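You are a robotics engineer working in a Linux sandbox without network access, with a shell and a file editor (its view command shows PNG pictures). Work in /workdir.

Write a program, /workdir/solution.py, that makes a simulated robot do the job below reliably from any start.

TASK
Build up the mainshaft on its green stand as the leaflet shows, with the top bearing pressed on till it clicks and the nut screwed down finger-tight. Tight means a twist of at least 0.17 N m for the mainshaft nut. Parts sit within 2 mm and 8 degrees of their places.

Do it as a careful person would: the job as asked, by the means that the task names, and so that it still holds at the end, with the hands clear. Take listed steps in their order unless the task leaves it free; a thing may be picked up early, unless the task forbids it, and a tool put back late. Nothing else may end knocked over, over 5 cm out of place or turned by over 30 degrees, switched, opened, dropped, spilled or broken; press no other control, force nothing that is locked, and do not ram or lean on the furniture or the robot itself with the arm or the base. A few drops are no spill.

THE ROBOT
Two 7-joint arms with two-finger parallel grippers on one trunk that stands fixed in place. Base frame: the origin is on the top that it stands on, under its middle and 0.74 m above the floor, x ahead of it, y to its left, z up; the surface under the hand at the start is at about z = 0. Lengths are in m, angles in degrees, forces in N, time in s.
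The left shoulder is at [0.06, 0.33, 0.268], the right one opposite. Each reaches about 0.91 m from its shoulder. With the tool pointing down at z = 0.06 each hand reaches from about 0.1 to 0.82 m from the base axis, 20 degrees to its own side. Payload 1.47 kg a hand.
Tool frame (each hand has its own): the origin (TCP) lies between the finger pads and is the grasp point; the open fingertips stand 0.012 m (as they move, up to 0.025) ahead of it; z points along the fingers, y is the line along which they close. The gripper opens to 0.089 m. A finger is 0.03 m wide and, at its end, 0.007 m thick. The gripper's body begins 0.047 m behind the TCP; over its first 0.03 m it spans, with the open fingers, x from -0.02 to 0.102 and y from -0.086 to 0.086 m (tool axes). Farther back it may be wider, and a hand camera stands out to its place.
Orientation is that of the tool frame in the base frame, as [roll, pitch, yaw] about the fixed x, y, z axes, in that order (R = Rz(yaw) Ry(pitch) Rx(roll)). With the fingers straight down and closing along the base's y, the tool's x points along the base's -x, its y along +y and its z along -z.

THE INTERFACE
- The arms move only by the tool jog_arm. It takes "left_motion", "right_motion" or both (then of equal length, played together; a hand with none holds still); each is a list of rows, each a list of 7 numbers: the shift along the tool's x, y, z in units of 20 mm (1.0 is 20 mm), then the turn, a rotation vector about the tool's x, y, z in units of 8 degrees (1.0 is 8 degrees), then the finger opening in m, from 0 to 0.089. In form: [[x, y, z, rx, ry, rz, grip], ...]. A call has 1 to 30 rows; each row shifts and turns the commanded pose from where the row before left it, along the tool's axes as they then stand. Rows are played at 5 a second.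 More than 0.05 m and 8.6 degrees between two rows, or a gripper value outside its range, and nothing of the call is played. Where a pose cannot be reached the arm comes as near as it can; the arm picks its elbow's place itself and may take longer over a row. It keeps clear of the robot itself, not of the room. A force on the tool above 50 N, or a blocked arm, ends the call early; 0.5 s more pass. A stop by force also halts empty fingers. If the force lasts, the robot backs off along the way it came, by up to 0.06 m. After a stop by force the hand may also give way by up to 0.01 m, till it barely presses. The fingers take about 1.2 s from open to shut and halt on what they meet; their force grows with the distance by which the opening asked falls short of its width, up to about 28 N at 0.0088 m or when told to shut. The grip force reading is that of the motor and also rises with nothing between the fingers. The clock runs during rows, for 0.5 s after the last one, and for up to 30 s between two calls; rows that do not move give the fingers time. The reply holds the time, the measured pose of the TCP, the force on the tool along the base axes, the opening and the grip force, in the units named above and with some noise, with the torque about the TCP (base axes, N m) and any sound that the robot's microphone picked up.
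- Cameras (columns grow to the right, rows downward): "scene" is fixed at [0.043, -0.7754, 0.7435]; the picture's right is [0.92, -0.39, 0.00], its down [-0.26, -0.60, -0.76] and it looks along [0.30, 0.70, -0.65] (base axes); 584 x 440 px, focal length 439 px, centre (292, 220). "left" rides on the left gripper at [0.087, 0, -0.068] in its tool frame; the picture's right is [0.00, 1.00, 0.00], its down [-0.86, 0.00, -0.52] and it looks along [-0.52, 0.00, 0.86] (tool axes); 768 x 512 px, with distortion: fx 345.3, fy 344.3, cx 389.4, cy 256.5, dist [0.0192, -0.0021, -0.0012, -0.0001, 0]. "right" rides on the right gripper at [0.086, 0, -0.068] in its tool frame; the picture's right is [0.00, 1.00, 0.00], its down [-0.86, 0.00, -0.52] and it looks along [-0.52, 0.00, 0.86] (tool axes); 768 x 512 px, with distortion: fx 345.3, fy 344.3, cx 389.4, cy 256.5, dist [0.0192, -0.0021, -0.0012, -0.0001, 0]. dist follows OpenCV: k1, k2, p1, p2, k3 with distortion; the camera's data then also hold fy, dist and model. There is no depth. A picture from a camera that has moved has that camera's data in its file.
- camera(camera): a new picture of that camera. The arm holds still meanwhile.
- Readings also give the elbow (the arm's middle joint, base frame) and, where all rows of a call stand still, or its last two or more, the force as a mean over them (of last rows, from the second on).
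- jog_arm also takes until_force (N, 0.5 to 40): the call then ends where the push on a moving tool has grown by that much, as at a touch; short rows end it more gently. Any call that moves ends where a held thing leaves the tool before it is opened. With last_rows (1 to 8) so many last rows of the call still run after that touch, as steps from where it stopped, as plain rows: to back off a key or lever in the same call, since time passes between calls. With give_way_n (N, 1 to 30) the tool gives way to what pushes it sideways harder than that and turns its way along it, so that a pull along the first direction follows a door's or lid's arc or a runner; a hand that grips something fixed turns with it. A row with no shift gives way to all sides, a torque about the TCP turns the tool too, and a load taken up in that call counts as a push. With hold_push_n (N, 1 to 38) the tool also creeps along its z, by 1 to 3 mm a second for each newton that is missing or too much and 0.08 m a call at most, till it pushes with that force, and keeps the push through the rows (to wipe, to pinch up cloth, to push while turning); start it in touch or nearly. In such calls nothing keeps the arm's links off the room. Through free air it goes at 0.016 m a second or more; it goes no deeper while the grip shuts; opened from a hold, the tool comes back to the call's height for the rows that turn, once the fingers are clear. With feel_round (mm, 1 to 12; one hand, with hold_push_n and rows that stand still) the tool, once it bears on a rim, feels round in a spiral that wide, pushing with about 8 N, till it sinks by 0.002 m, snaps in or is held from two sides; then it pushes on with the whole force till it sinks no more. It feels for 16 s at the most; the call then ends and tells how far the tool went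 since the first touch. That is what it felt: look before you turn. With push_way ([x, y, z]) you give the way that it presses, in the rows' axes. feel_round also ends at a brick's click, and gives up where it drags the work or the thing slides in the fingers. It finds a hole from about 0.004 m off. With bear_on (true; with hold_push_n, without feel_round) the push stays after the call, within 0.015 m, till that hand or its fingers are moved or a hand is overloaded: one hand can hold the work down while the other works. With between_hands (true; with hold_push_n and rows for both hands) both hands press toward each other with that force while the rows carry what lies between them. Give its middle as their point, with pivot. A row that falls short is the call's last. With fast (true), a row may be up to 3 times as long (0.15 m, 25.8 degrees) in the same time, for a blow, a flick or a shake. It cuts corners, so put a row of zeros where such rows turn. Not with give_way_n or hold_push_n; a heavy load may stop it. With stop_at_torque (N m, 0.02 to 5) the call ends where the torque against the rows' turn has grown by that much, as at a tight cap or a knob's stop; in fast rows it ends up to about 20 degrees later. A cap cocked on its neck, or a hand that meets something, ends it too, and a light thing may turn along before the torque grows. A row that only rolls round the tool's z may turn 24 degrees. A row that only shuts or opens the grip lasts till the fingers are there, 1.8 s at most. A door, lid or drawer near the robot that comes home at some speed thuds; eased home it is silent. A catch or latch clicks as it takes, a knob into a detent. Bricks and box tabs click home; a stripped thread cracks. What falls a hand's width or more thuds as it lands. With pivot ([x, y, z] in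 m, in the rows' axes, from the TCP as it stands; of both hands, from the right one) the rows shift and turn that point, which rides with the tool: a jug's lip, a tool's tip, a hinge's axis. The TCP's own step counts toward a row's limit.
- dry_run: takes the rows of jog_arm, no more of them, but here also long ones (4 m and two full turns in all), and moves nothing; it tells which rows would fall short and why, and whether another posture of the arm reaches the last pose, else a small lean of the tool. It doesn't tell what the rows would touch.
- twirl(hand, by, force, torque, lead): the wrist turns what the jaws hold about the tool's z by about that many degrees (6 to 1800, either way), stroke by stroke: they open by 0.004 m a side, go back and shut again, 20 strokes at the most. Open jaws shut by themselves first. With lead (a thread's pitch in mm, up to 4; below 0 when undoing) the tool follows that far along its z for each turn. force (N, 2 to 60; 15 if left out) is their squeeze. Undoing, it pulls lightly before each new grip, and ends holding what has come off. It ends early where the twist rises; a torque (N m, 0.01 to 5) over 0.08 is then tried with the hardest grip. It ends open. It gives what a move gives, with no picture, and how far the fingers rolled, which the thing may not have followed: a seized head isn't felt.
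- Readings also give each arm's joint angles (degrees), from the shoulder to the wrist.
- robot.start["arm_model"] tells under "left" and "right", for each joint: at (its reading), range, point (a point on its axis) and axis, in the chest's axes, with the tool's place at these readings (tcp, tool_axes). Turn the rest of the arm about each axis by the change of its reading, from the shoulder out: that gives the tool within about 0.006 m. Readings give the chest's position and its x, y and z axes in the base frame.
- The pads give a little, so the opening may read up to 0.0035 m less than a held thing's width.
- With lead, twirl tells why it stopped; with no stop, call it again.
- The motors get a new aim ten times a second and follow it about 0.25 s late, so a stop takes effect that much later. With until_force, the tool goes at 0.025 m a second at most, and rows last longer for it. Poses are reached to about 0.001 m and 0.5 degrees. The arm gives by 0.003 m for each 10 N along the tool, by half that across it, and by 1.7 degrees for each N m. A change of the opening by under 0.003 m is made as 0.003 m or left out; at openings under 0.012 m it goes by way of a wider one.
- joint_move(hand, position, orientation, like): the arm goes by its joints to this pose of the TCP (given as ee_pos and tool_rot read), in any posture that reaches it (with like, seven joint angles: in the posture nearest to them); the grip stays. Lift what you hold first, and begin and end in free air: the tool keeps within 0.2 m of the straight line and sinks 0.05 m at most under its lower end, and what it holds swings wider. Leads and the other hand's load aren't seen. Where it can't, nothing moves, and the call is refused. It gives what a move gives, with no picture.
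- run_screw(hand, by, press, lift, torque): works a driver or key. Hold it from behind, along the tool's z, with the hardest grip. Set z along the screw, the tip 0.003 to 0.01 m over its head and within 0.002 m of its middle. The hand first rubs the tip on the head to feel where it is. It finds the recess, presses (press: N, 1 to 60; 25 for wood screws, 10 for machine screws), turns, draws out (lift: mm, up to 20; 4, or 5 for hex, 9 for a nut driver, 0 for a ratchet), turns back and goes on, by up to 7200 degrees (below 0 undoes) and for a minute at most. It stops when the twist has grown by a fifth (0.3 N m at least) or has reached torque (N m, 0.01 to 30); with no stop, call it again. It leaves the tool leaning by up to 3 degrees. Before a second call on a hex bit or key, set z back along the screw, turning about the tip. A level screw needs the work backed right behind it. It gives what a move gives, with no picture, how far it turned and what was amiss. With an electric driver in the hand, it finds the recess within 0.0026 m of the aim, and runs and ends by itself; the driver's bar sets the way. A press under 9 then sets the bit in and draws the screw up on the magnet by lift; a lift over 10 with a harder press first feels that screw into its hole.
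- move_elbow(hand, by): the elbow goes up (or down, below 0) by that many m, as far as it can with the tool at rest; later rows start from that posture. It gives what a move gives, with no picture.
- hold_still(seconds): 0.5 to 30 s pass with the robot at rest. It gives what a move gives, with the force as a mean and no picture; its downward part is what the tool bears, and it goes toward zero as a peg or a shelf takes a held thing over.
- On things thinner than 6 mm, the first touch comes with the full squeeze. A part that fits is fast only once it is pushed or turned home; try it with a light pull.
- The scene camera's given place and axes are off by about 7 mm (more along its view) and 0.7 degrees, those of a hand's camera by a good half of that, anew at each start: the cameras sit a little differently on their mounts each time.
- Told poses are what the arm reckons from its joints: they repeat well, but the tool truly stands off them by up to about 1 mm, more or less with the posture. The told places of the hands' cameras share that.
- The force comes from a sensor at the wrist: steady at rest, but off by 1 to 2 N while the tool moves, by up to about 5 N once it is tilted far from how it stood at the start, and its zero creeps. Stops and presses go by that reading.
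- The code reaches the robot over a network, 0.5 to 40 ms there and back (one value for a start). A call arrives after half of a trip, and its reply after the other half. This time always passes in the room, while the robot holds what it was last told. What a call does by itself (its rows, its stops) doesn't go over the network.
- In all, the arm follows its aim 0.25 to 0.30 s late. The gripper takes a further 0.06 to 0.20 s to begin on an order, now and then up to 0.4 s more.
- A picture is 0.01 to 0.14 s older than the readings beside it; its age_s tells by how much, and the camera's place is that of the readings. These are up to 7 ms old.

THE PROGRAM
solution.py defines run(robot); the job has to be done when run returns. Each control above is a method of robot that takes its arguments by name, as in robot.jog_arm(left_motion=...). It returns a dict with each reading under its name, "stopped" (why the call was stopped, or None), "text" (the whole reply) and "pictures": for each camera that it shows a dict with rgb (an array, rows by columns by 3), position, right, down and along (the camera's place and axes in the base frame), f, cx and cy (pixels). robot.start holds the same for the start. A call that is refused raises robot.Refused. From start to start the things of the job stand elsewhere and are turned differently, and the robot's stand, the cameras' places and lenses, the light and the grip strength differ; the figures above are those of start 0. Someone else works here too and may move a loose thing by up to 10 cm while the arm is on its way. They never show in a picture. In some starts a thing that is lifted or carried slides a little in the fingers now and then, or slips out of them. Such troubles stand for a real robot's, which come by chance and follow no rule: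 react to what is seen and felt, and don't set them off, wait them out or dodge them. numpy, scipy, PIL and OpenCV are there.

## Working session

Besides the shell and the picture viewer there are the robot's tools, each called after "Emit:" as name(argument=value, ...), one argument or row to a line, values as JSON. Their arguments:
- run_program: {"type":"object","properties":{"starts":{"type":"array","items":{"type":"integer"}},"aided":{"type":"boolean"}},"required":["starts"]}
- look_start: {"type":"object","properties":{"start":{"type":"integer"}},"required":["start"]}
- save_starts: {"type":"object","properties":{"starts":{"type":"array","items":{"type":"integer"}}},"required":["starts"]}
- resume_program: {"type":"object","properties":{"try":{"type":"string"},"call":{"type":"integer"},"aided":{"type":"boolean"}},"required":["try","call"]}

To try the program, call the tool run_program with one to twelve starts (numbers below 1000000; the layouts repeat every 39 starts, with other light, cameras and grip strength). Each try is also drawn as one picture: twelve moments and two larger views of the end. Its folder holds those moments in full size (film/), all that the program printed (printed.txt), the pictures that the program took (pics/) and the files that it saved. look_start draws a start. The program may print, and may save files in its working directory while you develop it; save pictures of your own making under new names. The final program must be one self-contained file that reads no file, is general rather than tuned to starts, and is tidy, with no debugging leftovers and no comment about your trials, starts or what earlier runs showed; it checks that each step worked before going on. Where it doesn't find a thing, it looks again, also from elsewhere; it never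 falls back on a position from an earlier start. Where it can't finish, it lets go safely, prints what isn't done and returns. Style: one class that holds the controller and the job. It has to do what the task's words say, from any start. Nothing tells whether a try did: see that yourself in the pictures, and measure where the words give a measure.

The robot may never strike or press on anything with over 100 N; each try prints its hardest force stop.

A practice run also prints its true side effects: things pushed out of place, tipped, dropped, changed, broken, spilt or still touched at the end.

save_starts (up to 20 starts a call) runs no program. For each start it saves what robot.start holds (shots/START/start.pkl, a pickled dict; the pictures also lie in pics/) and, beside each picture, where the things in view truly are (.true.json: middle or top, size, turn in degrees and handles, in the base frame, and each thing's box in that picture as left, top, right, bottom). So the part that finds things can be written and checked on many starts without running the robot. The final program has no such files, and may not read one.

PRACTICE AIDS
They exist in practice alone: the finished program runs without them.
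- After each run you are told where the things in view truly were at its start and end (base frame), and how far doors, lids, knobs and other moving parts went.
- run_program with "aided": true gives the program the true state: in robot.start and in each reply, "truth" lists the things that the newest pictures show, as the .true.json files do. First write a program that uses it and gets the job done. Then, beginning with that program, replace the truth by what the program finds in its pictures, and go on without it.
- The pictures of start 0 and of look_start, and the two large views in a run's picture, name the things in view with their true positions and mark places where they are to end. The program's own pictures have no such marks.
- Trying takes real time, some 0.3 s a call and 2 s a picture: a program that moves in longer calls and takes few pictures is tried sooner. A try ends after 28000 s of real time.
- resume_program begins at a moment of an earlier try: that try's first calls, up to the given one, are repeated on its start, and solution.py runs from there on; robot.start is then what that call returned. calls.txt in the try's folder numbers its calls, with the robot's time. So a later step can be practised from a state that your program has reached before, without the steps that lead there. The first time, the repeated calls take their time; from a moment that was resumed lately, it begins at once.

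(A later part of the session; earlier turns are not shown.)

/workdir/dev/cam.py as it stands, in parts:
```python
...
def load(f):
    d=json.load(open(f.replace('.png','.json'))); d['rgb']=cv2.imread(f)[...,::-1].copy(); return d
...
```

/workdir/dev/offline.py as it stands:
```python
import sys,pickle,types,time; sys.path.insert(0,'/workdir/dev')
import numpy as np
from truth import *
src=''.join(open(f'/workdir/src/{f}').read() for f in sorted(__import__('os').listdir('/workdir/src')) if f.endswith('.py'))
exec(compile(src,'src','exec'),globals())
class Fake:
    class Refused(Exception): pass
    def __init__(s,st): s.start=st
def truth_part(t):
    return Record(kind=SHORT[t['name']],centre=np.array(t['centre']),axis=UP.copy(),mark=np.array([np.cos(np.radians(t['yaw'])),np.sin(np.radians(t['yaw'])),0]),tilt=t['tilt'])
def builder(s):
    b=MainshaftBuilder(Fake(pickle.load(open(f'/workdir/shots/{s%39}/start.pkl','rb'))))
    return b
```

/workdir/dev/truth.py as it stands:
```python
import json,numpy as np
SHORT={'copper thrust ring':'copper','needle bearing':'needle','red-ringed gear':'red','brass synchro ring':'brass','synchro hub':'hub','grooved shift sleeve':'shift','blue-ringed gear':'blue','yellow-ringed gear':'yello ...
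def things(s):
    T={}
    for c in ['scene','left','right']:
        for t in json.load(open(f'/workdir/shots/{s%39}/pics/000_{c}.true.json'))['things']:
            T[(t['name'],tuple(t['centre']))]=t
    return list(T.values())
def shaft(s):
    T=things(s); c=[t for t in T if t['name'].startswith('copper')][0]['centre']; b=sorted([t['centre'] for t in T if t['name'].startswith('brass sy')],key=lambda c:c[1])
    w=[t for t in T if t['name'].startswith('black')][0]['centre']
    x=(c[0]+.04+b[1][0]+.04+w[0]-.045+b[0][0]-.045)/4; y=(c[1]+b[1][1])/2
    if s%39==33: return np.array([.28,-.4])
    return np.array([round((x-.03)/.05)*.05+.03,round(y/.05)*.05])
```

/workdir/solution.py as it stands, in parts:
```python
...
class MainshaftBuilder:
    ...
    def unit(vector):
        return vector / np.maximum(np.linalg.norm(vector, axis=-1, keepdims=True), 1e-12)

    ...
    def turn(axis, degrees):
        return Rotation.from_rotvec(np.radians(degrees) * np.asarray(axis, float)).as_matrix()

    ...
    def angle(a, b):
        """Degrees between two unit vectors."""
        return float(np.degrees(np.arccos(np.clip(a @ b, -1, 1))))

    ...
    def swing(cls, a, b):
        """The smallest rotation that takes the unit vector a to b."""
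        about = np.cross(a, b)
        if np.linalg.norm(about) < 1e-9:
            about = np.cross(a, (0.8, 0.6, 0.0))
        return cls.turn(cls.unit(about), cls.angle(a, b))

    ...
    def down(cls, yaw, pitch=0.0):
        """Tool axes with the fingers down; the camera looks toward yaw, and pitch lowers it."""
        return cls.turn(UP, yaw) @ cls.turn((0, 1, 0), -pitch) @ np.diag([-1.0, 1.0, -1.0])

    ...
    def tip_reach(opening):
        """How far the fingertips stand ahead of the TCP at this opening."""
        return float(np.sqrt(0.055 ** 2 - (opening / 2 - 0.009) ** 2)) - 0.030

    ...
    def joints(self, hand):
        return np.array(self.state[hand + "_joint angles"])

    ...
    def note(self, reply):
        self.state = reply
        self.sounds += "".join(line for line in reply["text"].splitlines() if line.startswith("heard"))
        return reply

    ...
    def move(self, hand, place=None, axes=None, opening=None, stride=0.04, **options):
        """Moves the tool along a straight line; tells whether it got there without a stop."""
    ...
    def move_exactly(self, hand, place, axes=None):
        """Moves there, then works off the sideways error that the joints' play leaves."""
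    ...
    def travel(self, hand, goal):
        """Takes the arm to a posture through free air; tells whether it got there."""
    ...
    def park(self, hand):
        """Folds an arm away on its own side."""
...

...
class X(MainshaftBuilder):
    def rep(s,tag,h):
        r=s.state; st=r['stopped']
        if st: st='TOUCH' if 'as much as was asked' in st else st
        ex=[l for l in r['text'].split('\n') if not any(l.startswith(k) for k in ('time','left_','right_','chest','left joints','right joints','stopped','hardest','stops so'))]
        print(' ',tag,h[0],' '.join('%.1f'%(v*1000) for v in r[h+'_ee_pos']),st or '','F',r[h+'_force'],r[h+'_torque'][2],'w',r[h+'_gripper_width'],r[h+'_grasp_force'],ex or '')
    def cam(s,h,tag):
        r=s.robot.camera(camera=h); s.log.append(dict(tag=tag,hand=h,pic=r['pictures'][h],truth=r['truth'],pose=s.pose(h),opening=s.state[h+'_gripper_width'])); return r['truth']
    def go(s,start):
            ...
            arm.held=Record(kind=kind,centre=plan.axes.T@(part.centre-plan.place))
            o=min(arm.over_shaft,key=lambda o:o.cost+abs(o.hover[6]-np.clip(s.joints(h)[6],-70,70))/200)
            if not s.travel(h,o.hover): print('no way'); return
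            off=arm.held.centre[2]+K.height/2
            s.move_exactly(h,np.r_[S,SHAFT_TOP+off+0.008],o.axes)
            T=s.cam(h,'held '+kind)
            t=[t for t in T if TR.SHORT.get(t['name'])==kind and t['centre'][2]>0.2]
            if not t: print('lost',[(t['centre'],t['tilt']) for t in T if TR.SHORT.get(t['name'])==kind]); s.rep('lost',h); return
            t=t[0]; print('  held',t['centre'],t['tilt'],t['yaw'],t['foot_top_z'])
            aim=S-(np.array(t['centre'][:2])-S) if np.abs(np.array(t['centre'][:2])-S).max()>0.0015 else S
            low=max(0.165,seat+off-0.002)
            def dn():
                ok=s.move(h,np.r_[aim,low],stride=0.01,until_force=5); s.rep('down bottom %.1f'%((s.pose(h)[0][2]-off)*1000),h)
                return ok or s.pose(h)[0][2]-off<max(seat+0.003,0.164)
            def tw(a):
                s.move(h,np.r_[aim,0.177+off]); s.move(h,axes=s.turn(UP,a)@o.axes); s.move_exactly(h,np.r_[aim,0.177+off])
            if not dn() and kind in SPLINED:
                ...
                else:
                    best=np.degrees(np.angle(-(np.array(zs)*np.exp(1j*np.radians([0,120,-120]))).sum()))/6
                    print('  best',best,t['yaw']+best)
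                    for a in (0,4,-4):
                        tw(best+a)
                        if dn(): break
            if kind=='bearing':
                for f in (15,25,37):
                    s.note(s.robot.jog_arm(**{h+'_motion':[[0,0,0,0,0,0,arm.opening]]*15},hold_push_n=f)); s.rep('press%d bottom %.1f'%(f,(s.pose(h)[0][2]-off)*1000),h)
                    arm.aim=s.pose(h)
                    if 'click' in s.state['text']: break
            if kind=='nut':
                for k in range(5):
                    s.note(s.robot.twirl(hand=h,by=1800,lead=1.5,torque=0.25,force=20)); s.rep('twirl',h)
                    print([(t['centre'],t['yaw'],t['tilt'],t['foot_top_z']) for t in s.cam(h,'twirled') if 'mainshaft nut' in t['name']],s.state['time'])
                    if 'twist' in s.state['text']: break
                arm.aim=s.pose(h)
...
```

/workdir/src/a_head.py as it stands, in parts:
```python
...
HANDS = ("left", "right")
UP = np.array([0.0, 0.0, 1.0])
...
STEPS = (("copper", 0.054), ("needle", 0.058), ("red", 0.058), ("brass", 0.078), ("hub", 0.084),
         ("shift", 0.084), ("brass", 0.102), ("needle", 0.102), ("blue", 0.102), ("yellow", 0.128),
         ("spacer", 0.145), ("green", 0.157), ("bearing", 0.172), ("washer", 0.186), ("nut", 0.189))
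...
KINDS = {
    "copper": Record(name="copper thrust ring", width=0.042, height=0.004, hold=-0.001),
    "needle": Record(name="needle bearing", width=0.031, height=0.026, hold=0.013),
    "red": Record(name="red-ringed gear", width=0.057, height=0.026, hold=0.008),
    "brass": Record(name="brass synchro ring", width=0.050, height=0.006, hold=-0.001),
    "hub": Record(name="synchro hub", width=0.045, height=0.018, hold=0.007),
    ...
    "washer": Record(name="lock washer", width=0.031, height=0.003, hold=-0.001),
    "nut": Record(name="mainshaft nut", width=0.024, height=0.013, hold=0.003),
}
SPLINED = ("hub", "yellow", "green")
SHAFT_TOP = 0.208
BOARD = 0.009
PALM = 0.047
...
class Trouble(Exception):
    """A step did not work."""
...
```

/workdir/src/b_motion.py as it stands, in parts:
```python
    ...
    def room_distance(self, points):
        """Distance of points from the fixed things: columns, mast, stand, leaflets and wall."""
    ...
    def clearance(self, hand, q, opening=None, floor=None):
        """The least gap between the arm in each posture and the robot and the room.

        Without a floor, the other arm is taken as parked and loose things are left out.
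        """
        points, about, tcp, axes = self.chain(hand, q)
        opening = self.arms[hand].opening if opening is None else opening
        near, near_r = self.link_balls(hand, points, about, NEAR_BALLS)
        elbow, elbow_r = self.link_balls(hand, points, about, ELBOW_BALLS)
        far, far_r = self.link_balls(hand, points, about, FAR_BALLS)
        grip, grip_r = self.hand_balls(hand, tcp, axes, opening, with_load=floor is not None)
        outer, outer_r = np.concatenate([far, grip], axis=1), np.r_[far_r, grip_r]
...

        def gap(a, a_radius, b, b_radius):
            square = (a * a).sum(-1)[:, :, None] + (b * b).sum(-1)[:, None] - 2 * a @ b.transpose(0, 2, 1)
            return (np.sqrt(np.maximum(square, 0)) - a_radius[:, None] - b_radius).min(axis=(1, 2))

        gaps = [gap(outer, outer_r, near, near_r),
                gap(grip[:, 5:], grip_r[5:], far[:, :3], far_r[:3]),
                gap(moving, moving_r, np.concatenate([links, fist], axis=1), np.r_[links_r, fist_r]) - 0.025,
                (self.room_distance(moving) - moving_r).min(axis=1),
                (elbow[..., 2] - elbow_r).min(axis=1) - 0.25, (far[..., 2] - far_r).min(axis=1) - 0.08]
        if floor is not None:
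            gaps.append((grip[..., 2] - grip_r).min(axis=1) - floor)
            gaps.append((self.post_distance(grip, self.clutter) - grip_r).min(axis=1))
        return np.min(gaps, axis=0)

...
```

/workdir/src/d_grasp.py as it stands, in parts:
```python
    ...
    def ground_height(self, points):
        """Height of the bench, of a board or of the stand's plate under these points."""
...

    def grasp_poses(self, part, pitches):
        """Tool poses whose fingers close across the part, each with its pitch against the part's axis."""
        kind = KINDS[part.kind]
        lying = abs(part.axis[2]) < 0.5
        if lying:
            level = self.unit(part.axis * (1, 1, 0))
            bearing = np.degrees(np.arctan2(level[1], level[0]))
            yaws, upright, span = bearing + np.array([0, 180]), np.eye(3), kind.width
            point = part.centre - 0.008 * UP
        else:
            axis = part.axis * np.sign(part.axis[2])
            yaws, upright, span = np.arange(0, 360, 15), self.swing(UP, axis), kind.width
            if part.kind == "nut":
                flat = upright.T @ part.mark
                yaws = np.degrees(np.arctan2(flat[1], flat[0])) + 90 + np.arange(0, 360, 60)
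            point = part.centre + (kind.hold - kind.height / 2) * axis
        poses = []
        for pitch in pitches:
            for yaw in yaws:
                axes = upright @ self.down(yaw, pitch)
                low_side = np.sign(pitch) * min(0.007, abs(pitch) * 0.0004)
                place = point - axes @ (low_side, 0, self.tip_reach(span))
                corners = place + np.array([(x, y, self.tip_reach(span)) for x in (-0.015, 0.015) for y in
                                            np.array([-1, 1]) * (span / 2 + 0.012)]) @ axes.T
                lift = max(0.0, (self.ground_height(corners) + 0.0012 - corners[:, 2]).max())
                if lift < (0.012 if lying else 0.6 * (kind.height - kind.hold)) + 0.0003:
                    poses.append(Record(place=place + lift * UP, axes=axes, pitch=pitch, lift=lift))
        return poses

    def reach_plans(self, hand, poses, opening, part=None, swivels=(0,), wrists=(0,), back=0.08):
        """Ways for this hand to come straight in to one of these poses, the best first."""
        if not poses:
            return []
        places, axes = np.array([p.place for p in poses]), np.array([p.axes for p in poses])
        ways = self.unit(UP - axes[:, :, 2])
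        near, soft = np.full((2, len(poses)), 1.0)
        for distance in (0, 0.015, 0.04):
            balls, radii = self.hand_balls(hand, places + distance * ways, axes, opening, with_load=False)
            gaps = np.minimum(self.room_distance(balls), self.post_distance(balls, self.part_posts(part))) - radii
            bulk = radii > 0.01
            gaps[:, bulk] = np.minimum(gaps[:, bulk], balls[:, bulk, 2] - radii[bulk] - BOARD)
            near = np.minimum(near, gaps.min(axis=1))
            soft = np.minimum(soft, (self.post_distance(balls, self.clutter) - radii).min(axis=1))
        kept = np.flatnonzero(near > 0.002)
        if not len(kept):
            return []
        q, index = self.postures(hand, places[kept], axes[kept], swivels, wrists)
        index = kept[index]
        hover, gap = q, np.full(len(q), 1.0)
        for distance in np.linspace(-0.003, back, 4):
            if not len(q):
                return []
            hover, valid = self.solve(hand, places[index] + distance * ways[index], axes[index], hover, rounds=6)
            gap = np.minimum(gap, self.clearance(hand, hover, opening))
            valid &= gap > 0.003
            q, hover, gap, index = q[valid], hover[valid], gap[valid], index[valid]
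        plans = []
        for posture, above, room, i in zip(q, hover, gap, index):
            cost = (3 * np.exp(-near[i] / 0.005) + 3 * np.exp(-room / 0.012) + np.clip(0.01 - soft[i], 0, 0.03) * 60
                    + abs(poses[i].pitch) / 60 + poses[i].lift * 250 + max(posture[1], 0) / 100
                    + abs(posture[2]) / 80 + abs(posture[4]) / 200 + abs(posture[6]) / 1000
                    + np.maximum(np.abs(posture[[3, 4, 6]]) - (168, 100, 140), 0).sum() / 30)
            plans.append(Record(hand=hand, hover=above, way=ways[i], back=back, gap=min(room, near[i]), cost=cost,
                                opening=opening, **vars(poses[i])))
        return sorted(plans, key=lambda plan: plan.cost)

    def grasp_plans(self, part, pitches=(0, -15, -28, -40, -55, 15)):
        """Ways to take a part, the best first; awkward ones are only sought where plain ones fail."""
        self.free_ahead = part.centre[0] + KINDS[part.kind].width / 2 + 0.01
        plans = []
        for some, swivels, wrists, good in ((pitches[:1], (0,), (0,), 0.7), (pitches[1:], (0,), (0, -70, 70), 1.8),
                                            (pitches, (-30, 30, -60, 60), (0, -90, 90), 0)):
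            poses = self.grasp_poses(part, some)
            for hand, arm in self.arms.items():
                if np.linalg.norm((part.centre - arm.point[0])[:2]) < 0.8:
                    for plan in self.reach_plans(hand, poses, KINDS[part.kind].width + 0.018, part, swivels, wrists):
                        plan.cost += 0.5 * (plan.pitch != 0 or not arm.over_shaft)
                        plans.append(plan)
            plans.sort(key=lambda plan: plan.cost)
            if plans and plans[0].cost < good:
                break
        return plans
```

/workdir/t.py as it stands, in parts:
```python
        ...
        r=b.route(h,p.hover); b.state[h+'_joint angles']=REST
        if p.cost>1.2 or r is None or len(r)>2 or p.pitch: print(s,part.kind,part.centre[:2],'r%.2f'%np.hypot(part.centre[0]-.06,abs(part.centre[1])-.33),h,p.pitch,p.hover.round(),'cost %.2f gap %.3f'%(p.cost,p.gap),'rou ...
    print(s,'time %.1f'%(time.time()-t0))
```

```bash
cd /workdir; python3 - <<'E'
s=open('src/b_motion.py').read()
s=s.replace("Without a floor, the other arm is taken as parked and loose things are left out.","Without a floor, the other arm is taken as parked and the hand is only held against the robot.")
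s=s.replace("""                (self.room_distance(moving) - moving_r).min(axis=1),
""","""                (self.room_distance(moving) - moving_r)[:, :-len(grip_r) + 5 if floor is None else None].min(axis=1),
""")
open('src/b_motion.py','w').write(s)
s=open('src/d_grasp.py').read()
s=s.replace("for distance in (0, 0.015, 0.04):","for distance in (0, 0.015, 0.04, back):")
s=s.replace("3 * np.exp(-near[i] / 0.005)","2 * np.exp(-near[i] / 0.004)")
old=s[s.index("    def grasp_plans("):]
new='''    def grasp_plans(self, part, pitches=(0, 8, 15, -15, -28, -40, -55)):
        """Ways to take a part, the best first; awkward ones are only sought where plain ones fail."""
        width = KINDS[part.kind].width
        self.free_ahead = part.centre[0] + width / 2 + 0.018
        plans = []
        for some, swivels, wrists, spare, good in (
                (pitches[:1], (0,), (0,), 0.018, 0.6), (pitches[1:], (0,), (0, -70, 70), 0.018, 1.8),
                (pitches, (-30, 30, -60, 60), (0, -90, 90), 0.018, 3.0), (pitches, (0, -45, 45), (0,), 0.007, 0)):
            poses = self.grasp_poses(part, some)
            for hand, arm in self.arms.items():
                if np.linalg.norm((part.centre - arm.point[0])[:2]) < 0.8:
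                    for plan in self.reach_plans(hand, poses, width + spare, part, swivels, wrists):
                        plan.cost += 0.3 * (plan.pitch != 0) + 0.5 * (not arm.over_shaft) + 1.0 * (spare < 0.01)
                        plans.append(plan)
            plans.sort(key=lambda plan: plan.cost)
            if plans and plans[0].cost < good:
                break
        return plans

'''
s=s.replace(old,new)
open('src/d_grasp.py','w').write(s)
E
sed -i 's/if p.cost>1.2 or r is None or len(r)>2 or p.pitch:/if p.cost>1.5 or r is None or len(r)>3:/' t.py
export OMP_NUM_THREADS=1 OPENBLAS_NUM_THREADS=1; python3 t.py 0 > o0.txt & python3 t.py 1 > o1.txt; wait; cat o0.txt o1.txt | sort -n -s | grep -v time
```

```text
0 bearing [ 0.182 -0.405] r0.14 right 15 [  9. -60. -45. 171. -34.  79.  30.] cost 2.08 gap 0.021 route 1
1 spacer [0.278 0.044] r0.36 left -55 [  25.  -20.   -4.  171.   88.   49. -144.] cost 5.26 gap 0.004 route 2
2 bearing [ 0.187 -0.324] r0.13 right -28 [  21.  -48.  -48.  168.  -18.   74. -134.] cost 2.54 gap 0.020 route 2
4 blue [ 0.103 -0.242] r0.10 left -40 [ 76.  14.   5. 144. -17. -18.   8.] cost 1.71 gap 0.019 route 3
7 spacer [0.093 0.228] r0.11 right 15 [ 87.  17.  -3. 120.  19.  32. 129.] cost 1.98 gap 0.016 route 1
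8 hub [ 0.154 -0.427] r0.14 right -28 [ -52.  -40.  -26.  170.   -0.   71. -144.] cost 1.98 gap 0.022 route 1
9 shift [ 0.    -0.195] r0.15 left 8 [  97.   15.    1.  120.   -8.   39. -135.] cost 1.79 gap 0.024 route 3
10 hub [ 0.075 -0.216] r0.11 left -40 [ 59.  16.  12. 141. -62. -22.  30.] cost 1.58 gap 0.019 route 1
10 needle [ 0.203 -0.317] r0.14 right -28 [  -2.  -42.  -26.  169.    1.   71. -140.] cost 1.84 gap 0.027 route 1
10 spacer [0.178 0.265] r0.13 right 15 [ 77.  26.  -2. 107.  19.  38. 122.] cost 2.32 gap 0.013 route 1
11 bearing [ 0.063 -0.243] r0.09 left -40 [ 59.  20.  15. 136. -60. -18.  30.] cost 3.20 gap 0.007 route 3
13 needle [ 0.13 -0.39] r0.09 right -40 [ -37.  -25.  -28.  162.   -1.   79. -163.] cost 2.66 gap 0.015 route 2
14 needle [0.123 0.469] r0.15 left -28 [ -74.  -41.  -26.  169.    3.   70. -137.] cost 1.77 gap 0.027 route 2
18 bearing [ 0.109 -0.469] r0.15 right 15 [-27. -58. -45. 171. -35.  79.  24.] cost 2.04 gap 0.021 route 1
19 blue [ 0.078 -0.212] r0.12 left 15 [ 89.  13.  -4. 124.  18.  32. 131.] cost 1.53 gap 0.022 route 2
21 red [0.08  0.436] r0.11 left -28 [ -60.  -53.  -48.  170.  -21.   79. -136.] cost 2.28 gap 0.014 route 2
22 nut [ 0.212 -0.236] r0.18 left -40 [ 78.  16.   2. 127. -82.  23. 111.] cost 3.49 gap 0.003 route 4
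24 nut [0.093 0.21 ] r0.12 right -15 [ 84.  17.  -3. 118.  22.  40. -81.] cost 1.71 gap 0.019 route 3
26 spacer [0.157 0.326] r0.10 left -40 [   8.  -24.  -28.  161.   -1.   79. -164.] cost 2.61 gap 0.017 route 2
28 copper [ 0.195 -0.361] r0.14 right -28 [ -19.  -42.  -26.  169.    0.   72. -141.] cost 1.86 gap 0.031 route 2
28 needle [ 0.055 -0.413] r0.08 right -40 [ -97.  -28.  -28.  164.   -1.   80. -161.] cost 3.00 gap 0.008 route 2
28 nut [ 0.144 -0.223] r0.14 left 15 [ 83.  16.  -2. 123.  10.  27. 158.] cost 2.38 gap 0.010 route 3
29 nut [0.166 0.153] r0.21 right -28 [ 88.  15.   3. 122. -38.  51. 118.] cost 2.75 gap 0.004 route 3
32 spacer [0.207 0.298] r0.15 left 15 [ 56. -60. -45. 169. -34.  81.  30.] cost 1.99 gap 0.029 route 1
33 brass [ 0.179 -0.297] r0.12 right -28 [ 15. -41.  26. 168.   4.  75. 149.] cost 2.16 gap 0.030 route 2
35 spacer [0.152 0.278] r0.11 left -28 [  56.  -51.  -48.  168.  -22.   80. -141.] cost 3.19 gap 0.007 route 1
36 blue [ 0.128 -0.24 ] r0.11 left -40 [ 67.  15.   8. 142. -28. -18.  13.] cost 1.63 gap 0.027 route 2
```

```bash
cd /workdir; python3 - <<'E'
import pickle
L=pickle.load(open('runs/014_start23/log.pkl','rb'))
p=L[1]['pic']; print({k:v for k,v in p.items() if k!='rgb'}); print(L[1]['pose'],L[1]['opening'])
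print([l['tag'] for l in L])
E
cat > dev/show.py <<'E'
import numpy as np, cv2
def sheet(ims,cols,out='/workdir/m.png',labels=None,scale=1.0):
    ims=[cv2.resize(i,None,fx=scale,fy=scale,interpolation=cv2.INTER_AREA if scale<1 else cv2.INTER_CUBIC) if scale!=1 else i.copy() for i in ims]
    H=max(i.shape[0] for i in ims);W=max(i.shape[1] for i in ims)
    m=np.zeros((H*((len(ims)+cols-1)//cols),W*cols,3),np.uint8)
    for k,i in enumerate(ims):
        if i.ndim==2: i=np.dstack([i]*3)
        i=np.ascontiguousarray(np.clip(i,0,255).astype(np.uint8))
        if labels:
            for n,t in enumerate(str(labels[k]).split('\n')):
                cv2.putText(i,t,(2,11+11*n),0,0.38,(0,0,0),3); cv2.putText(i,t,(2,11+11*n),0,0.38,(255,255,0),1)
        m[k//cols*H:k//cols*H+i.shape[0],k%cols*W:k%cols*W+i.shape[1]]=i
    cv2.imwrite(out,m[...,::-1])
E
python3 - <<'E'
import pickle,sys; sys.path.insert(0,'/workdir/dev')
from show import *
L=pickle.load(open('/workdir/runs/014_start23/log.pkl','rb'))
L=[l for l in L if not l['tag'].startswith('hover')]
sheet([l['pic']['rgb'][::-1,::-1][60:440,230:540] for l in L],5,labels=[l['tag'] for l in L],scale=1.25)
E
```

```text
{'position': array([ 0.3551, -0.0933,  0.3066]), 'right': array([-0.4974, -0.8675, -0.0027]), 'down': array([-0.7434,  0.4247,  0.5168]), 'along': array([-0.4471,  0.2591, -0.8562]), 'f': 345.3, 'cx': 389.4, 'cy': 256.5, 'fy': 344.3, 'dist': array([ 0.0192, -0.0021, -0.0012, -0.0001,  0.    ]), 'model': 'radial', 'age_s': 0.103}
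(array([ 0.2797, -0.0501,  0.2384]), array([[ 0.86689543, -0.49847942,  0.00325306],
       [-0.49848698, -0.8668945 ,  0.00215601],
       [ 0.00174533, -0.00349065, -0.99999238]])) 0.0408
['hover copper', 'held copper', 'placed copper', 'hover needle', 'held needle', 'placed needle', 'hover red', 'held red', 'placed red', 'hover brass', 'held brass', 'placed brass', 'hover hub', 'held hub', 'placed hub', 'hover shift', 'held shift', 'placed shift', 'hover brass', 'held brass', 'placed brass']
```

View /workdir/m.png

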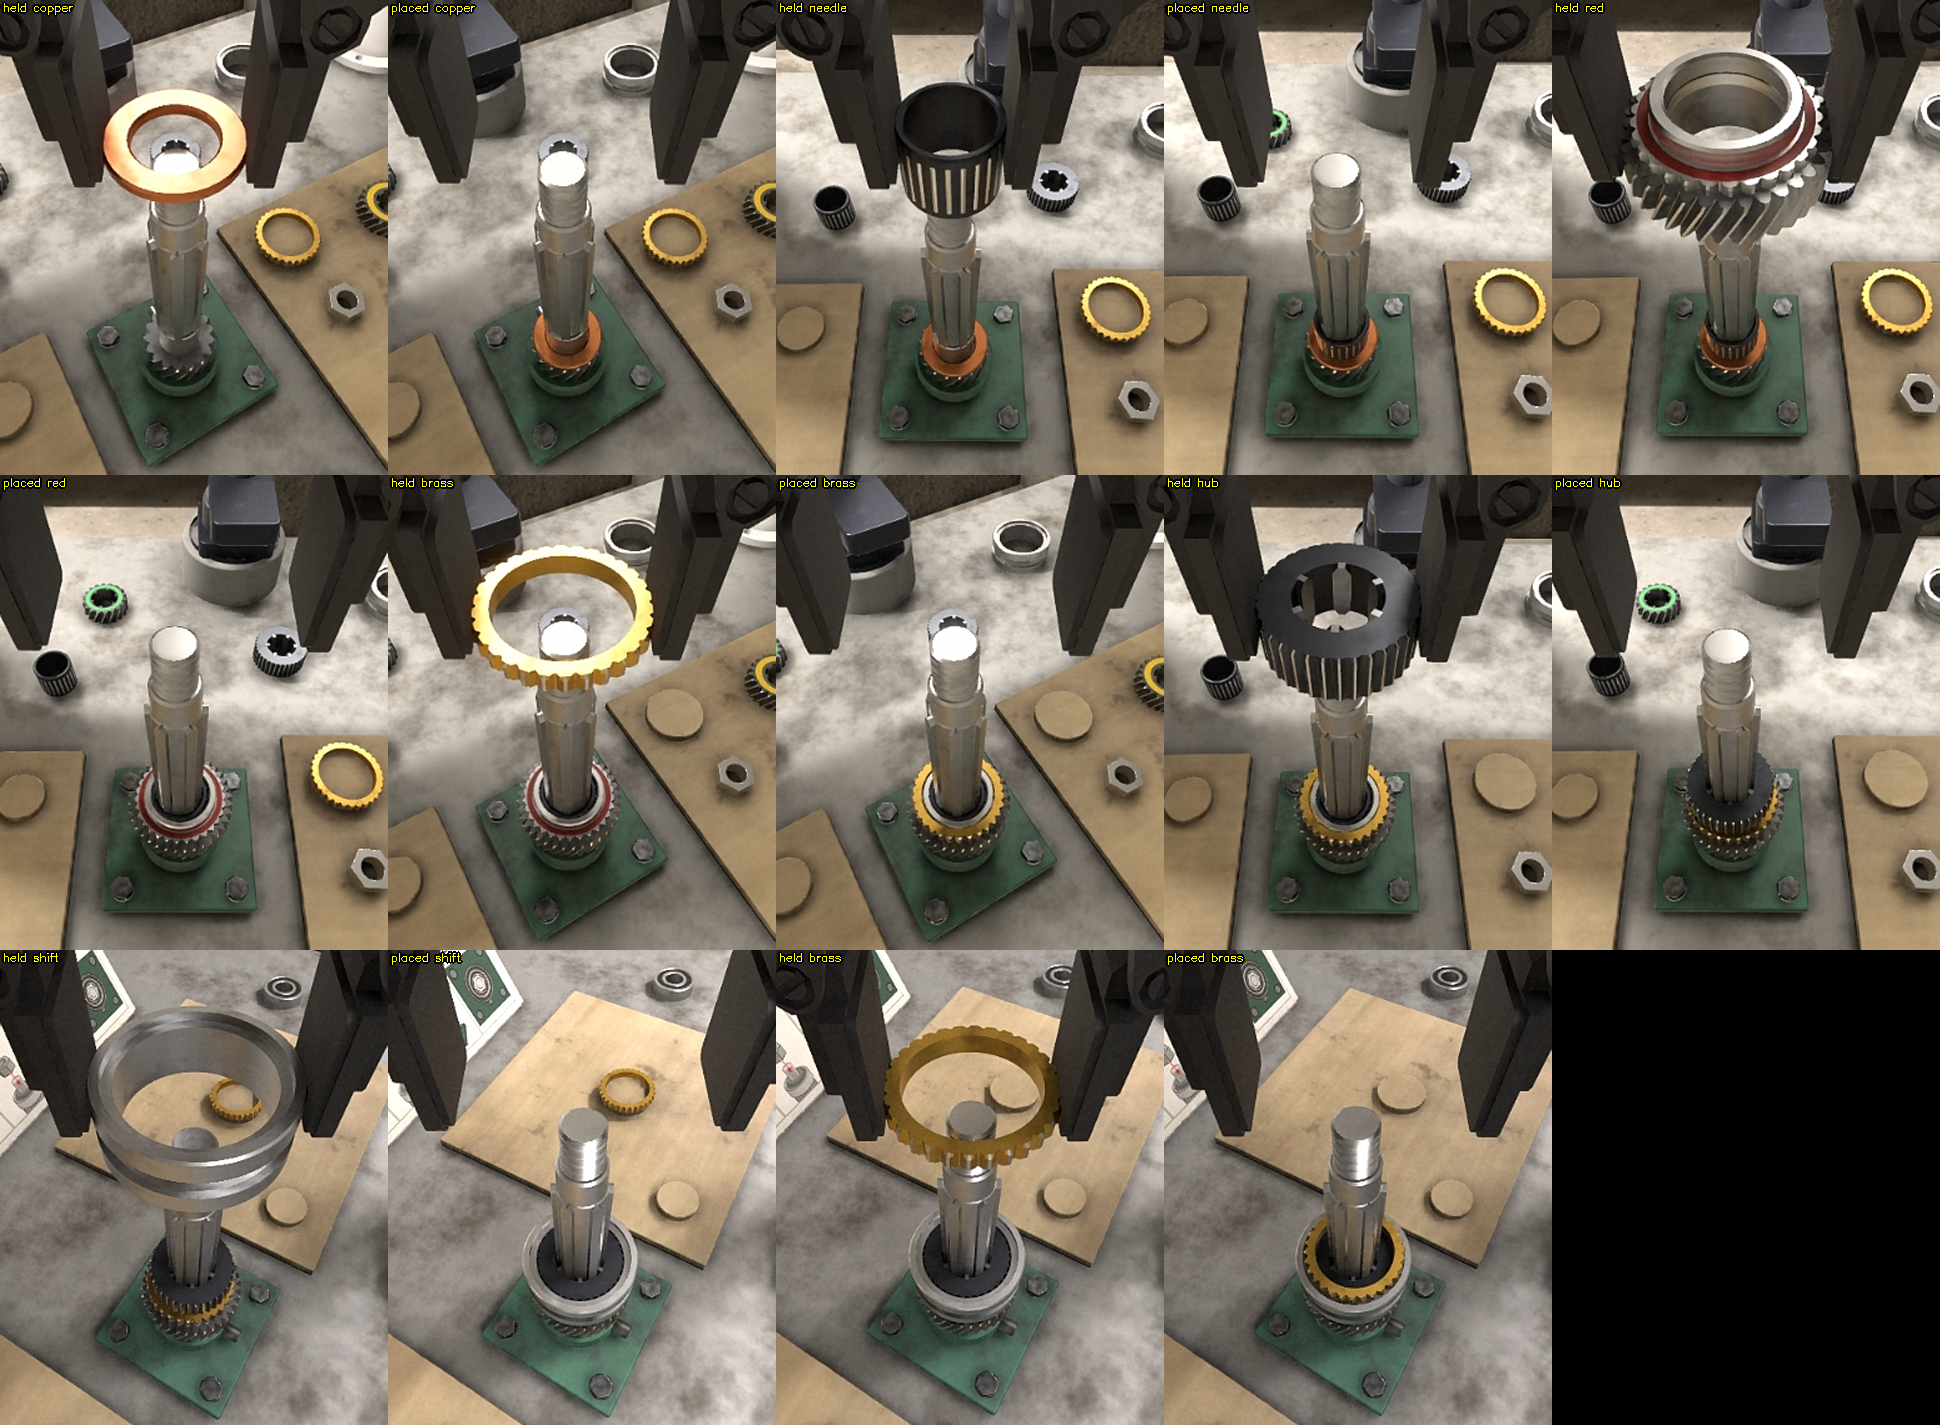

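```bash
cd /workdir; python3 - <<'E'
s=open('src/a_head.py').read()
s=s.replace('("shift", 0.084)','("shift", 0.081)')
open('src/a_head.py','w').write(s)
s=open('src/d_grasp.py').read()
old=s[s.index("    def grasp_poses("):s.index("    def reach_plans(")]
new='''    def grasp_pose(self, part, yaw, pitch, spare):
        """The tool pose whose fingers close across the part, or None where the ground is in their way."""
        kind = KINDS[part.kind]
        if abs(part.axis[2]) < 0.5:
            bearing = np.degrees(np.arctan2(part.axis[1], part.axis[0]))
            upright, period, point, most = np.eye(3), 180, part.centre - 0.008 * UP, 0.012
        else:
            axis = part.axis * np.sign(part.axis[2])
            upright, point = self.swing(UP, axis), part.centre + (kind.hold - kind.height / 2) * axis
            flat = upright.T @ part.mark
            bearing, period = (np.degrees(np.arctan2(flat[1], flat[0])) + 90, 60) if part.kind == "nut" else (yaw, 1)
            most = 0.6 * (kind.height - kind.hold) + 0.0003
        yaw = bearing + period * round((yaw - bearing) / period)
        axes, reach = upright @ self.down(yaw, pitch), self.tip_reach(kind.width)
        place = point - axes @ (np.clip(pitch * 0.0004, -0.007, 0.007), 0, reach)
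        corners = place + np.array([(x, side * (kind.width / 2 + y), reach) for x in (-0.015, 0, 0.015)
                                    for y in (0.002, 0.005 + spare / 2) for side in (-1, 1)]) @ axes.T
        lift = max(0.0, (self.ground_height(corners) + 0.001 - corners[:, 2]).max())
        return Record(place=place + lift * UP, axes=axes, yaw=yaw, pitch=pitch, spare=spare,
                      cost=abs(pitch) / 60 + 250 * lift) if lift < most else None

'''
s=s.replace(old,new)
s=s.replace("+ abs(poses[i].pitch) / 60 + poses[i].lift * 250 + max","+ poses[i].cost + max")
s=s.replace('''            plans.append(Record(hand=hand, hover=above, way=ways[i], back=back, gap=min(room, near[i]), cost=cost,
                                opening=opening, **vars(poses[i])))''','''            plans.append(Record(**{**vars(poses[i]), "cost": cost}, hand=hand, hover=above, way=ways[i], back=back,
                                opening=opening))''')
s=s.replace('''            poses = self.grasp_poses(part, some)
''','''            poses = [self.grasp_pose(part, yaw, pitch, spare) for yaw in range(0, 360, 15) for pitch in some]
            poses = list({(round(pose.yaw) % 360, pose.pitch): pose for pose in poses if pose}.values())
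''')
s=s.replace("        if not poses:\n            return []\n","        if not poses:\n            return []\n")
s+='''    def level_poses(self, held, middle, yaws):
        """Tool poses that hold the part level with its middle at this point."""
        poses = []
        for yaw in yaws:
            axes = self.swing(self.down(yaw) @ held.axis, UP) @ self.down(yaw)
            poses.append(Record(place=middle - axes @ held.centre, axes=axes, cost=0.0))
        return poses

    def shaft_plans(self, hand, held, low):
        """Ways to lower a held part onto the shaft, down to this height of its middle."""
        arm = self.arms[hand]
        poses = self.level_poses(held, np.r_[arm.shaft, SHAFT_TOP + 0.004], range(0, 360, 20))
        for swivels in ((0,), (-30, 30, -60, 60)):
            plans = self.reach_plans(hand, poses, 0.05, swivels=swivels, back=0.05, ahead=SHAFT_TOP - low, way=UP)
            if plans:
                break
        for plan in plans:
            plan.cost += max(abs(plan.hover[6]) - 60, 0) / 50 + np.abs(plan.hover - self.joints(hand)).max() / 300
        return sorted(plans, key=lambda plan: plan.cost)

'''
s=s.replace("swivels=(0,), wrists=(0,), back=0.08):","swivels=(0,), wrists=(0,), back=0.08, ahead=0.003,\n                    way=None):")
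s=s.replace("ways = self.unit(UP - axes[:, :, 2])","ways = self.unit(UP - axes[:, :, 2]) if way is None else np.tile(way, (len(poses), 1))")
s=s.replace("np.linspace(-0.003, back, 4)","np.linspace(-ahead, back, 4)")
open('src/d_grasp.py','w').write(s)
E
cat > src/e_job.py <<'E'
    # ------------------------------------------------------------ handling parts

    def go_to(self, plans):
        """Takes a hand to the start of the first of these plans that works, and returns that plan."""
        tried = []
        for plan in plans:
            if len(tried) < 8 and all(np.abs(plan.hover - q).max() > 25 or plan.hand != hand for hand, q in tried):
                tried.append((plan.hand, plan.hover))
                if self.park(HANDS[plan.hand == "left"]) and self.travel(plan.hand, plan.hover):
                    rows = self.rows(plan.hand, plan.place, plan.axes, plan.opening, 0.01)
                    if not self.robot.dry_run(**{plan.hand + "_motion": rows}).get(plan.hand + " hand would fall short"):
                        return plan
                    print("short", plan.hand, plan.hover.round())  # DEBUG
        return None

    def holds(self, hand):
        """Whether the fingers are shut on something as wide as the held part."""
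        width = KINDS[self.arms[hand].held.kind].width
        return self.state[hand + "_grasp_force"] > 10 and abs(self.state[hand + "_gripper_width"] - width) < 0.0045

    def take(self, part):
        """Picks a part up; returns the hand that holds it, or None."""
        kind = KINDS[part.kind]
        for _ in range(4):
            plan = self.go_to(self.grasp_plans(part))
            if plan is None:
                raise Trouble(f"the {kind.name} is out of reach")
            hand, arm = plan.hand, self.arms[plan.hand]
            for back in (0.035, 0.012):
                if not self.sight(hand, part):
                    self.parts.remove(part)
                    return None
                pose = self.grasp_pose(part, plan.yaw, plan.pitch, plan.spare)
                if (pose is None or np.linalg.norm(pose.place - plan.place) > 0.008
                        or np.abs(pose.axes - plan.axes).max() > 0.15):
                    break
                if not self.move(hand, pose.place + (back + kind.height - kind.hold) * plan.way, pose.axes,
                                 plan.opening, stride=0.025):
                    break
            else:
                self.close_on(hand, part, pose)
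                self.move(hand, arm.aim[0] + 0.02 * plan.way, stride=0.01)
                if self.holds(hand) and self.move(hand, plan.place + plan.back * plan.way, stride=0.02) and self.holds(hand):
                    self.parts.remove(part)
                    return hand
                self.let_go(hand, plan.opening)
            self.move(hand, plan.place + plan.back * plan.way, plan.axes)
        return None

    def close_on(self, hand, part, pose):
        """Feels its way down round the part and shuts the fingers."""
        kind, arm = KINDS[part.kind], self.arms[hand]
        growth = self.tip_reach(kind.width) - self.tip_reach(arm.opening)
        thin = kind.height < 0.008 and part.centre[2] - self.ground_height(part.centre[None])[0] < kind.height
        if not self.move(hand, pose.place - thin * (growth + 0.004) * UP, stride=0.01, until_force=5):
            self.move(hand, arm.aim[0] + (growth + 0.0005) * UP)
        self.move(hand, opening=kind.width - 0.012)
        place, axes = self.pose(hand)
        axis = axes.T @ part.axis
        arm.held = Record(kind=part.kind, centre=axes.T @ (part.centre - place) * (1, 0, 1),
                          axis=self.unit(axis * (1, 0, 1)), mark=axes.T @ part.mark)

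    def let_go(self, hand, opening):
        self.move(hand, opening=opening)
        self.arms[hand].held = None

    def hang_over_shaft(self, hand, seat):
        """Brings the held part over the shaft, level and centred; tells whether it is still held."""
        arm = self.arms[hand]
        kind = KINDS[arm.held.kind]
        plan = self.go_to(self.shaft_plans(hand, arm.held, max(seat, 0.13) + kind.height / 2))
        if plan is None:
            raise Trouble(f"the {kind.name} cannot be brought to the shaft")
        if not self.holds(hand) or not self.measure_held(hand):
            return False
        axes = self.swing(arm.aim[1] @ arm.held.axis, UP) @ arm.aim[1]
        self.move_exactly(hand, self.on_shaft(hand, SHAFT_TOP + 0.004, axes), axes)
        return self.holds(hand)

    def on_shaft(self, hand, underside, axes):
        """Where the TCP stands when the held part is on the shaft with its underside at this height."""
        arm = self.arms[hand]
        return np.r_[arm.shaft, underside + KINDS[arm.held.kind].height / 2] - axes @ arm.held.centre

    def underside(self, hand):
        """The height of the held part's underside."""
        place, axes = self.pose(hand)
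        held = self.arms[hand].held
        return (place + axes @ held.centre)[2] - KINDS[held.kind].height / 2

    def lower(self, hand, underside):
        """Lowers the held part along the shaft till it touches; tells whether it got down."""
        arm = self.arms[hand]
        self.move(hand, self.on_shaft(hand, underside, arm.aim[1]), stride=0.01, until_force=5)
        self.report(f"lower {underside*1000:.1f} -> {self.underside(hand)*1000:.1f}", hand)  # DEBUG
        return self.underside(hand) < underside + 0.003

    def mesh_splines(self, hand, underside):
        """Feels at three angles how deep the part sinks on the pointed splines, and turns it to the gaps."""
        first, heights, gap = self.arms[hand].aim[1], [self.underside(hand)], 0.0
        for trial, twist in enumerate((20, -20, 0, 3, -3)):
            if trial == 2:
                gap = np.degrees(np.angle(-np.array(heights) @ np.exp(2j * np.pi * np.array([0, 1, -1]) / 3))) / 6
            self.move(hand, self.on_shaft(hand, SPLINE_TOP + 0.004, self.arms[hand].aim[1]))
            axes = self.turn(UP, gap + twist) @ first
            self.move_exactly(hand, self.on_shaft(hand, SPLINE_TOP + 0.004, axes), axes)
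            if self.lower(hand, underside) or not self.holds(hand):
                return
            heights.append(self.underside(hand))

    def slip_on(self, hand, seat):
        """Leads the held part down the shaft as far as the palm allows."""
        arm = self.arms[hand]
        slope = -arm.held.axis[2]
        room = (arm.held.centre[2] + PALM - 0.008 * np.sqrt(1 - slope ** 2)) / slope - 0.004
        deepest = max(seat - 0.002, SHAFT_TOP - room - KINDS[arm.held.kind].height / 2)
        if not self.lower(hand, deepest) and arm.held.kind in SPLINED:
            self.mesh_splines(hand, deepest)

    def leave_shaft(self, hand):
        arm = self.arms[hand]
        width = KINDS[arm.held.kind].width
        self.let_go(hand, width + 0.012)
        self.move(hand, np.r_[arm.aim[0][:2], SHAFT_TOP + 0.03], opening=max(arm.opening, 0.06))

E
cat > dev/x2.py <<'E'

# ---- aided job
import sys, pickle, time
sys.path.insert(0,'/workdir/dev')
import truth as TR
class X(MainshaftBuilder):
    def report(s,tag,h):
        r=s.state; st=r['stopped']
        if st: st='TOUCH' if 'as much as was asked' in st else st
        ex=[l for l in r['text'].split('\n') if not any(l.startswith(k) for k in ('time','left_','right_','chest','left joints','right joints','stopped','hardest','stops so'))]
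        print(' ',tag,h[0],' '.join('%.1f'%(v*1000) for v in r[h+'_ee_pos']),st or '','F',r[h+'_force'],r[h+'_torque'][2],'w',r[h+'_gripper_width'],r[h+'_grasp_force'],ex or '')
    def cam(s,h,tag):
        r=s.robot.camera(camera=h); s.log.append(dict(tag=tag,hand=h,pic=r['pictures'][h],truth=r['truth'],pose=s.pose(h),q=s.joints(h),opening=s.state[h+'_gripper_width'],held=s.arms[h].held and dict(vars(s.arms[h].held)))); return r['truth']
    def sight(s,h,part):
        T=s.cam(h,'sight '+part.kind)
        T=[t for t in T if TR.SHORT.get(t['name'])==part.kind and t['centre'][2]<0.05]
        if not T: return True
        t=min(T,key=lambda t:np.linalg.norm(t['centre']-part.centre))
        if np.linalg.norm(t['centre']-part.centre)>0.002: print('  moved',t)
        part.centre=np.array(t['centre']); part.mark=s.turn(UP,t['yaw'])[:,0]
        return True
    def measure_held(s,h):
        held=s.arms[h].held
        T=[t for t in s.cam(h,'held '+held.kind) if TR.SHORT.get(t['name'])==held.kind and t['centre'][2]>0.2]
        if not T: return False
        p,R=s.pose(h); c=R.T@(T[0]['centre']-p)
        print('  held',(held.centre*1000).round(1),(c*1000).round(1),T[0]['tilt'])
        if np.linalg.norm(c-held.centre)>0.002: held.centre=c*(1,0,1)
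        return True
    def go(s,start):
        s.log=[]
        s.stand=S=TR.shaft(start)
        s.parts=[Record(kind=TR.SHORT[t['name']],centre=np.array(t['centre']),axis=UP.copy(),mark=s.turn(UP,t['yaw'])[:,0]) for t in TR.things(start) if t['name'] in TR.SHORT]
        s.boards=[Record(centre=np.array(t['centre'][:2]),yaw=t['yaw'],half=0.125) for t in TR.things(start) if 'board' in t['name']]
        for h in HANDS:
            s.park(h); s.arms[h].shaft=S
            s.arms[h].over_shaft=s.shaft_plans(h,Record(centre=np.array([0,0,0.02]),axis=-UP),0.14)
        for kind,seat in STEPS:
            K=KINDS[kind]
            part=next(p for p in s.parts if p.kind==kind)
            print('==',kind,s.state['time'])
            h=s.take(part); arm=s.arms[h]
            if not s.hang_over_shaft(h,seat): s.report('lost',h); return
            s.slip_on(h,seat)
            if kind=='bearing':
                for f in (15,25,37):
                    s.note(s.robot.jog_arm(**{h+'_motion':[[0,0,0,0,0,0,arm.opening]]*15},hold_push_n=f)); s.report('press%d bottom %.1f'%(f,s.underside(h)*1000),h)
                    arm.aim=s.pose(h)
                    if 'click' in s.state['text']: break
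            if kind=='nut':
                for k in range(5):
                    s.note(s.robot.twirl(hand=h,by=1800,lead=1.5,torque=0.25,force=20)); s.report('twirl',h)
                    print([(t['centre'],t['yaw'],t['tilt'],t['foot_top_z']) for t in s.cam(h,'twirled') if 'mainshaft nut' in t['name']],s.state['time'])
                    if 'twist' in s.state['text']: break
                arm.aim=s.pose(h)
            s.leave_shaft(h)
            s.stack_top=max(s.stack_top,seat+K.height)
            T=s.cam(h,'placed '+kind)
            print('  ->',[(t['centre'],t['tilt'],t['yaw'],t['foot_top_z']) for t in T if np.hypot(*(t['centre'][:2]-S))<0.03 and TR.SHORT.get(t['name'])==kind][-1:],'seat',seat,s.sounds); s.sounds=''
            s.move(h,arm.aim[0]+0.03*UP)
        for h in HANDS: s.park(h)
def run(robot):
    import os
    x=X(robot)
    try: x.go(int(os.getcwd().split('start')[-1]))
    finally: pickle.dump(x.log,open('log.pkl','wb')); print('\n'*3000)
E
sed -i 's/^SHAFT_TOP = 0.208/SHAFT_TOP = 0.208\nSPLINE_TOP = 0.173/' src/a_head.py
cat src/*.py dev/x2.py > solution.py
cat > t.py <<'E'
exec(open('dev/offline.py').read())
for s in (23,9,28,33,2):
    b=builder(s); b.stand=S=shaft(s)
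    for h in HANDS:
        b.arms[h].shaft=S
        for pitch in (0,15,-28):
          for top in (0,0.19):
            b.stack_top=top
            R=b.down(0,pitch); P=b.shaft_plans(h,Record(centre=np.array([0,0,0.02]),axis=R.T@UP),0.14)
            print(s,h,pitch,top,len(P),[(p.hover.round(),round(p.cost,2)) for p in P[:1]])
E
python3 t.py | head -40
```

```text
23 left 0 0 17 [(array([ 60.,  -7.,  -0., 116.,  -0.,  71., -60.]), np.float64(0.47))]
23 left 0 0.19 17 [(array([ 60.,  -7.,  -0., 116.,  -0.,  71., -60.]), np.float64(0.47))]
23 left 15 0 17 [(array([ 67.,  -0.,   0., 107., -12.,  82., -50.]), np.float64(0.57))]
23 left 15 0.19 17 [(array([ 67.,  -0.,   0., 107., -12.,  82., -50.]), np.float64(0.57))]
23 left -28 0 17 [(array([ 60., -28.,   0., 146.,   0.,  35.,  -0.]), np.float64(0.59))]
23 left -28 0.19 17 [(array([ 60., -28.,   0., 146.,   0.,  35.,  -0.]), np.float64(0.59))]
23 right 0 0 18 [(array([ 52., -24.,   0., 131.,   0.,  73., -48.]), np.float64(0.49))]
23 right 0 0.19 18 [(array([ 52., -24.,   0., 131.,   0.,  73., -48.]), np.float64(0.49))]
23 right 15 0 18 [(array([ 61., -17.,   0., 126., -13.,  80., -56.]), np.float64(0.54))]
23 right 15 0.19 18 [(array([ 61., -17.,   0., 126., -13.,  80., -56.]), np.float64(0.54))]
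23 right -28 0 16 [(array([ 49., -48.,   0., 157.,   8.,  44., -15.]), np.float64(0.59))]
23 right -28 0.19 16 [(array([ 49., -48.,   0., 157.,   8.,  44., -15.]), np.float64(0.59))]
9 left 0 0 0 []
9 left 0 0.19 0 []
9 left 15 0 0 []
9 left 15 0.19 0 []
9 left -28 0 0 []
9 left -28 0.19 0 []
9 right 0 0 17 [(array([ -7., -65.,  -0., 153.,  -0.,  92.,  13.]), np.float64(0.42))]
9 right 0 0.19 17 [(array([ -7., -65.,  -0., 153.,  -0.,  92.,  13.]), np.float64(0.42))]
9 right 15 0 12 [(array([-16., -50.,  -0., 146.,   6.,  98.,  24.]), np.float64(0.43))]
9 right 15 0.19 12 [(array([-16., -50.,  -0., 146.,   6.,  98.,  24.]), np.float64(0.43))]
9 right -28 0 10 [(array([ 35., -63.,   1., 155., -25., 100., 114.]), np.float64(1.86))]
9 right -28 0.19 10 [(array([ 35., -63.,   1., 155., -25., 100., 114.]), np.float64(1.86))]
28 left 0 0 0 []
28 left 0 0.19 0 []
28 left 15 0 5 [(array([67., 26., -0., 74., 15., 81., 85.]), np.float64(2.02))]
28 left 15 0.19 5 [(array([67., 26., -0., 74., 15., 81., 85.]), np.float64(2.02))]
28 left -28 0 0 []
28 left -28 0.19 0 []
28 right 0 0 17 [(array([ 25., -61.,  -0., 152.,   0.,  89.,   5.]), np.float64(0.51))]
28 right 0 0.19 17 [(array([ 25., -61.,  -0., 152.,   0.,  89.,   5.]), np.float64(0.51))]
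28 right 15 0 13 [(array([ 24., -44.,  -0., 143.,   1.,  96.,   4.]), np.float64(0.51))]
28 right 15 0.19 13 [(array([ 24., -44.,  -0., 143.,   1.,  96.,   4.]), np.float64(0.51))]
28 right -28 0 10 [(array([ 65., -65.,   1., 157., -26.,  96., 104.]), np.float64(1.75))]
28 right -28 0.19 10 [(array([ 65., -65.,   1., 157., -26.,  96., 104.]), np.float64(1.75))]
33 left 0 0 0 []
33 left 0 0.19 0 []
33 left 15 0 0 []
33 left 15 0.19 0 []
```

Emit:
run_program(
  starts=[23],
  aided=true,
)

```text
start 23: the program ran to its end; ended at 606 s after 432 calls; force stops 0; side effects: none; picture: runs/015_start23/film.png
truly, at the start (base frame, m): copper thrust ring middle [0.256, -0.164, 0.019], turned -89.0 degrees; needle bearing middle [0.36, 0.12, 0.022], turned 148.0 degrees; red-ringed gear middle [0.416, -0.018, 0.013], turned -113.0 degrees; brass synchro ring middle [0.24, 0.07, 0.02], turned -57.0 degrees; synchro hub middle [0.115, 0.038, 0.009], turned -3.0 degrees; grooved shift sleeve middle [0.044, 0.16, 0.012], turned 107.0 degrees; brass synchro ring middle [0.342, -0.247, 0.02], turned -23.0 degrees; needle bearing middle [0.143, -0.158, 0.013], turned -33.0 degrees; blue-ringed gear middle [0.234, -0.468, 0.013], turned 33.0 degrees; yellow-ringed gear middle [0.258, 0.161, 0.018], turned 150.0 degrees; distance sleeve middle [0.427, 0.24, 0.015], turned 33.0 degrees; green-ringed gear middle [0.053, -0.125, 0.008], turned 20.0 degrees; black lock washer middle [0.325, 0.24, 0.019], turned 53.0 degrees; mainshaft bearing middle [0.377, -0.439, 0.007], turned 17.0 degrees; mainshaft nut middle [0.306, 0.074, 0.016], turned -32.0 degrees; mainshaft leaflet middle [0.599, -0.112, 0.133], turned -87.0 degrees
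truly, at the end (base frame, m): red-ringed gear middle [0.28, -0.05, 0.071], turned -125.0 degrees; grooved shift sleeve middle [0.279, -0.05, 0.093], turned 122.0 degrees; brass synchro ring middle [0.28, -0.051, 0.105], turned 19.0 degrees; blue-ringed gear middle [0.281, -0.051, 0.115], turned 114.0 degrees; yellow-ringed gear middle [0.28, -0.05, 0.137], turned 152.0 degrees; distance sleeve middle [0.28, -0.05, 0.151], turned 2.0 degrees; green-ringed gear middle [0.28, -0.05, 0.165], turned 29.0 degrees; black lock washer middle [0.281, -0.05, 0.189], turned 7.0 degrees; mainshaft bearing middle [0.28, -0.05, 0.18], turned 97.0 degrees; mainshaft nut middle [0.28, -0.05, 0.197], turned 18.0 degrees; pump cover middle [0.29, 0.53, 0.069], turned -90.0 degrees; brass wear plate middle [0.29, 0.53, 0.055], turned -90.0 degrees; flange nut middle [0.29, 0.474, 0.082], turned -90.0 degrees
```

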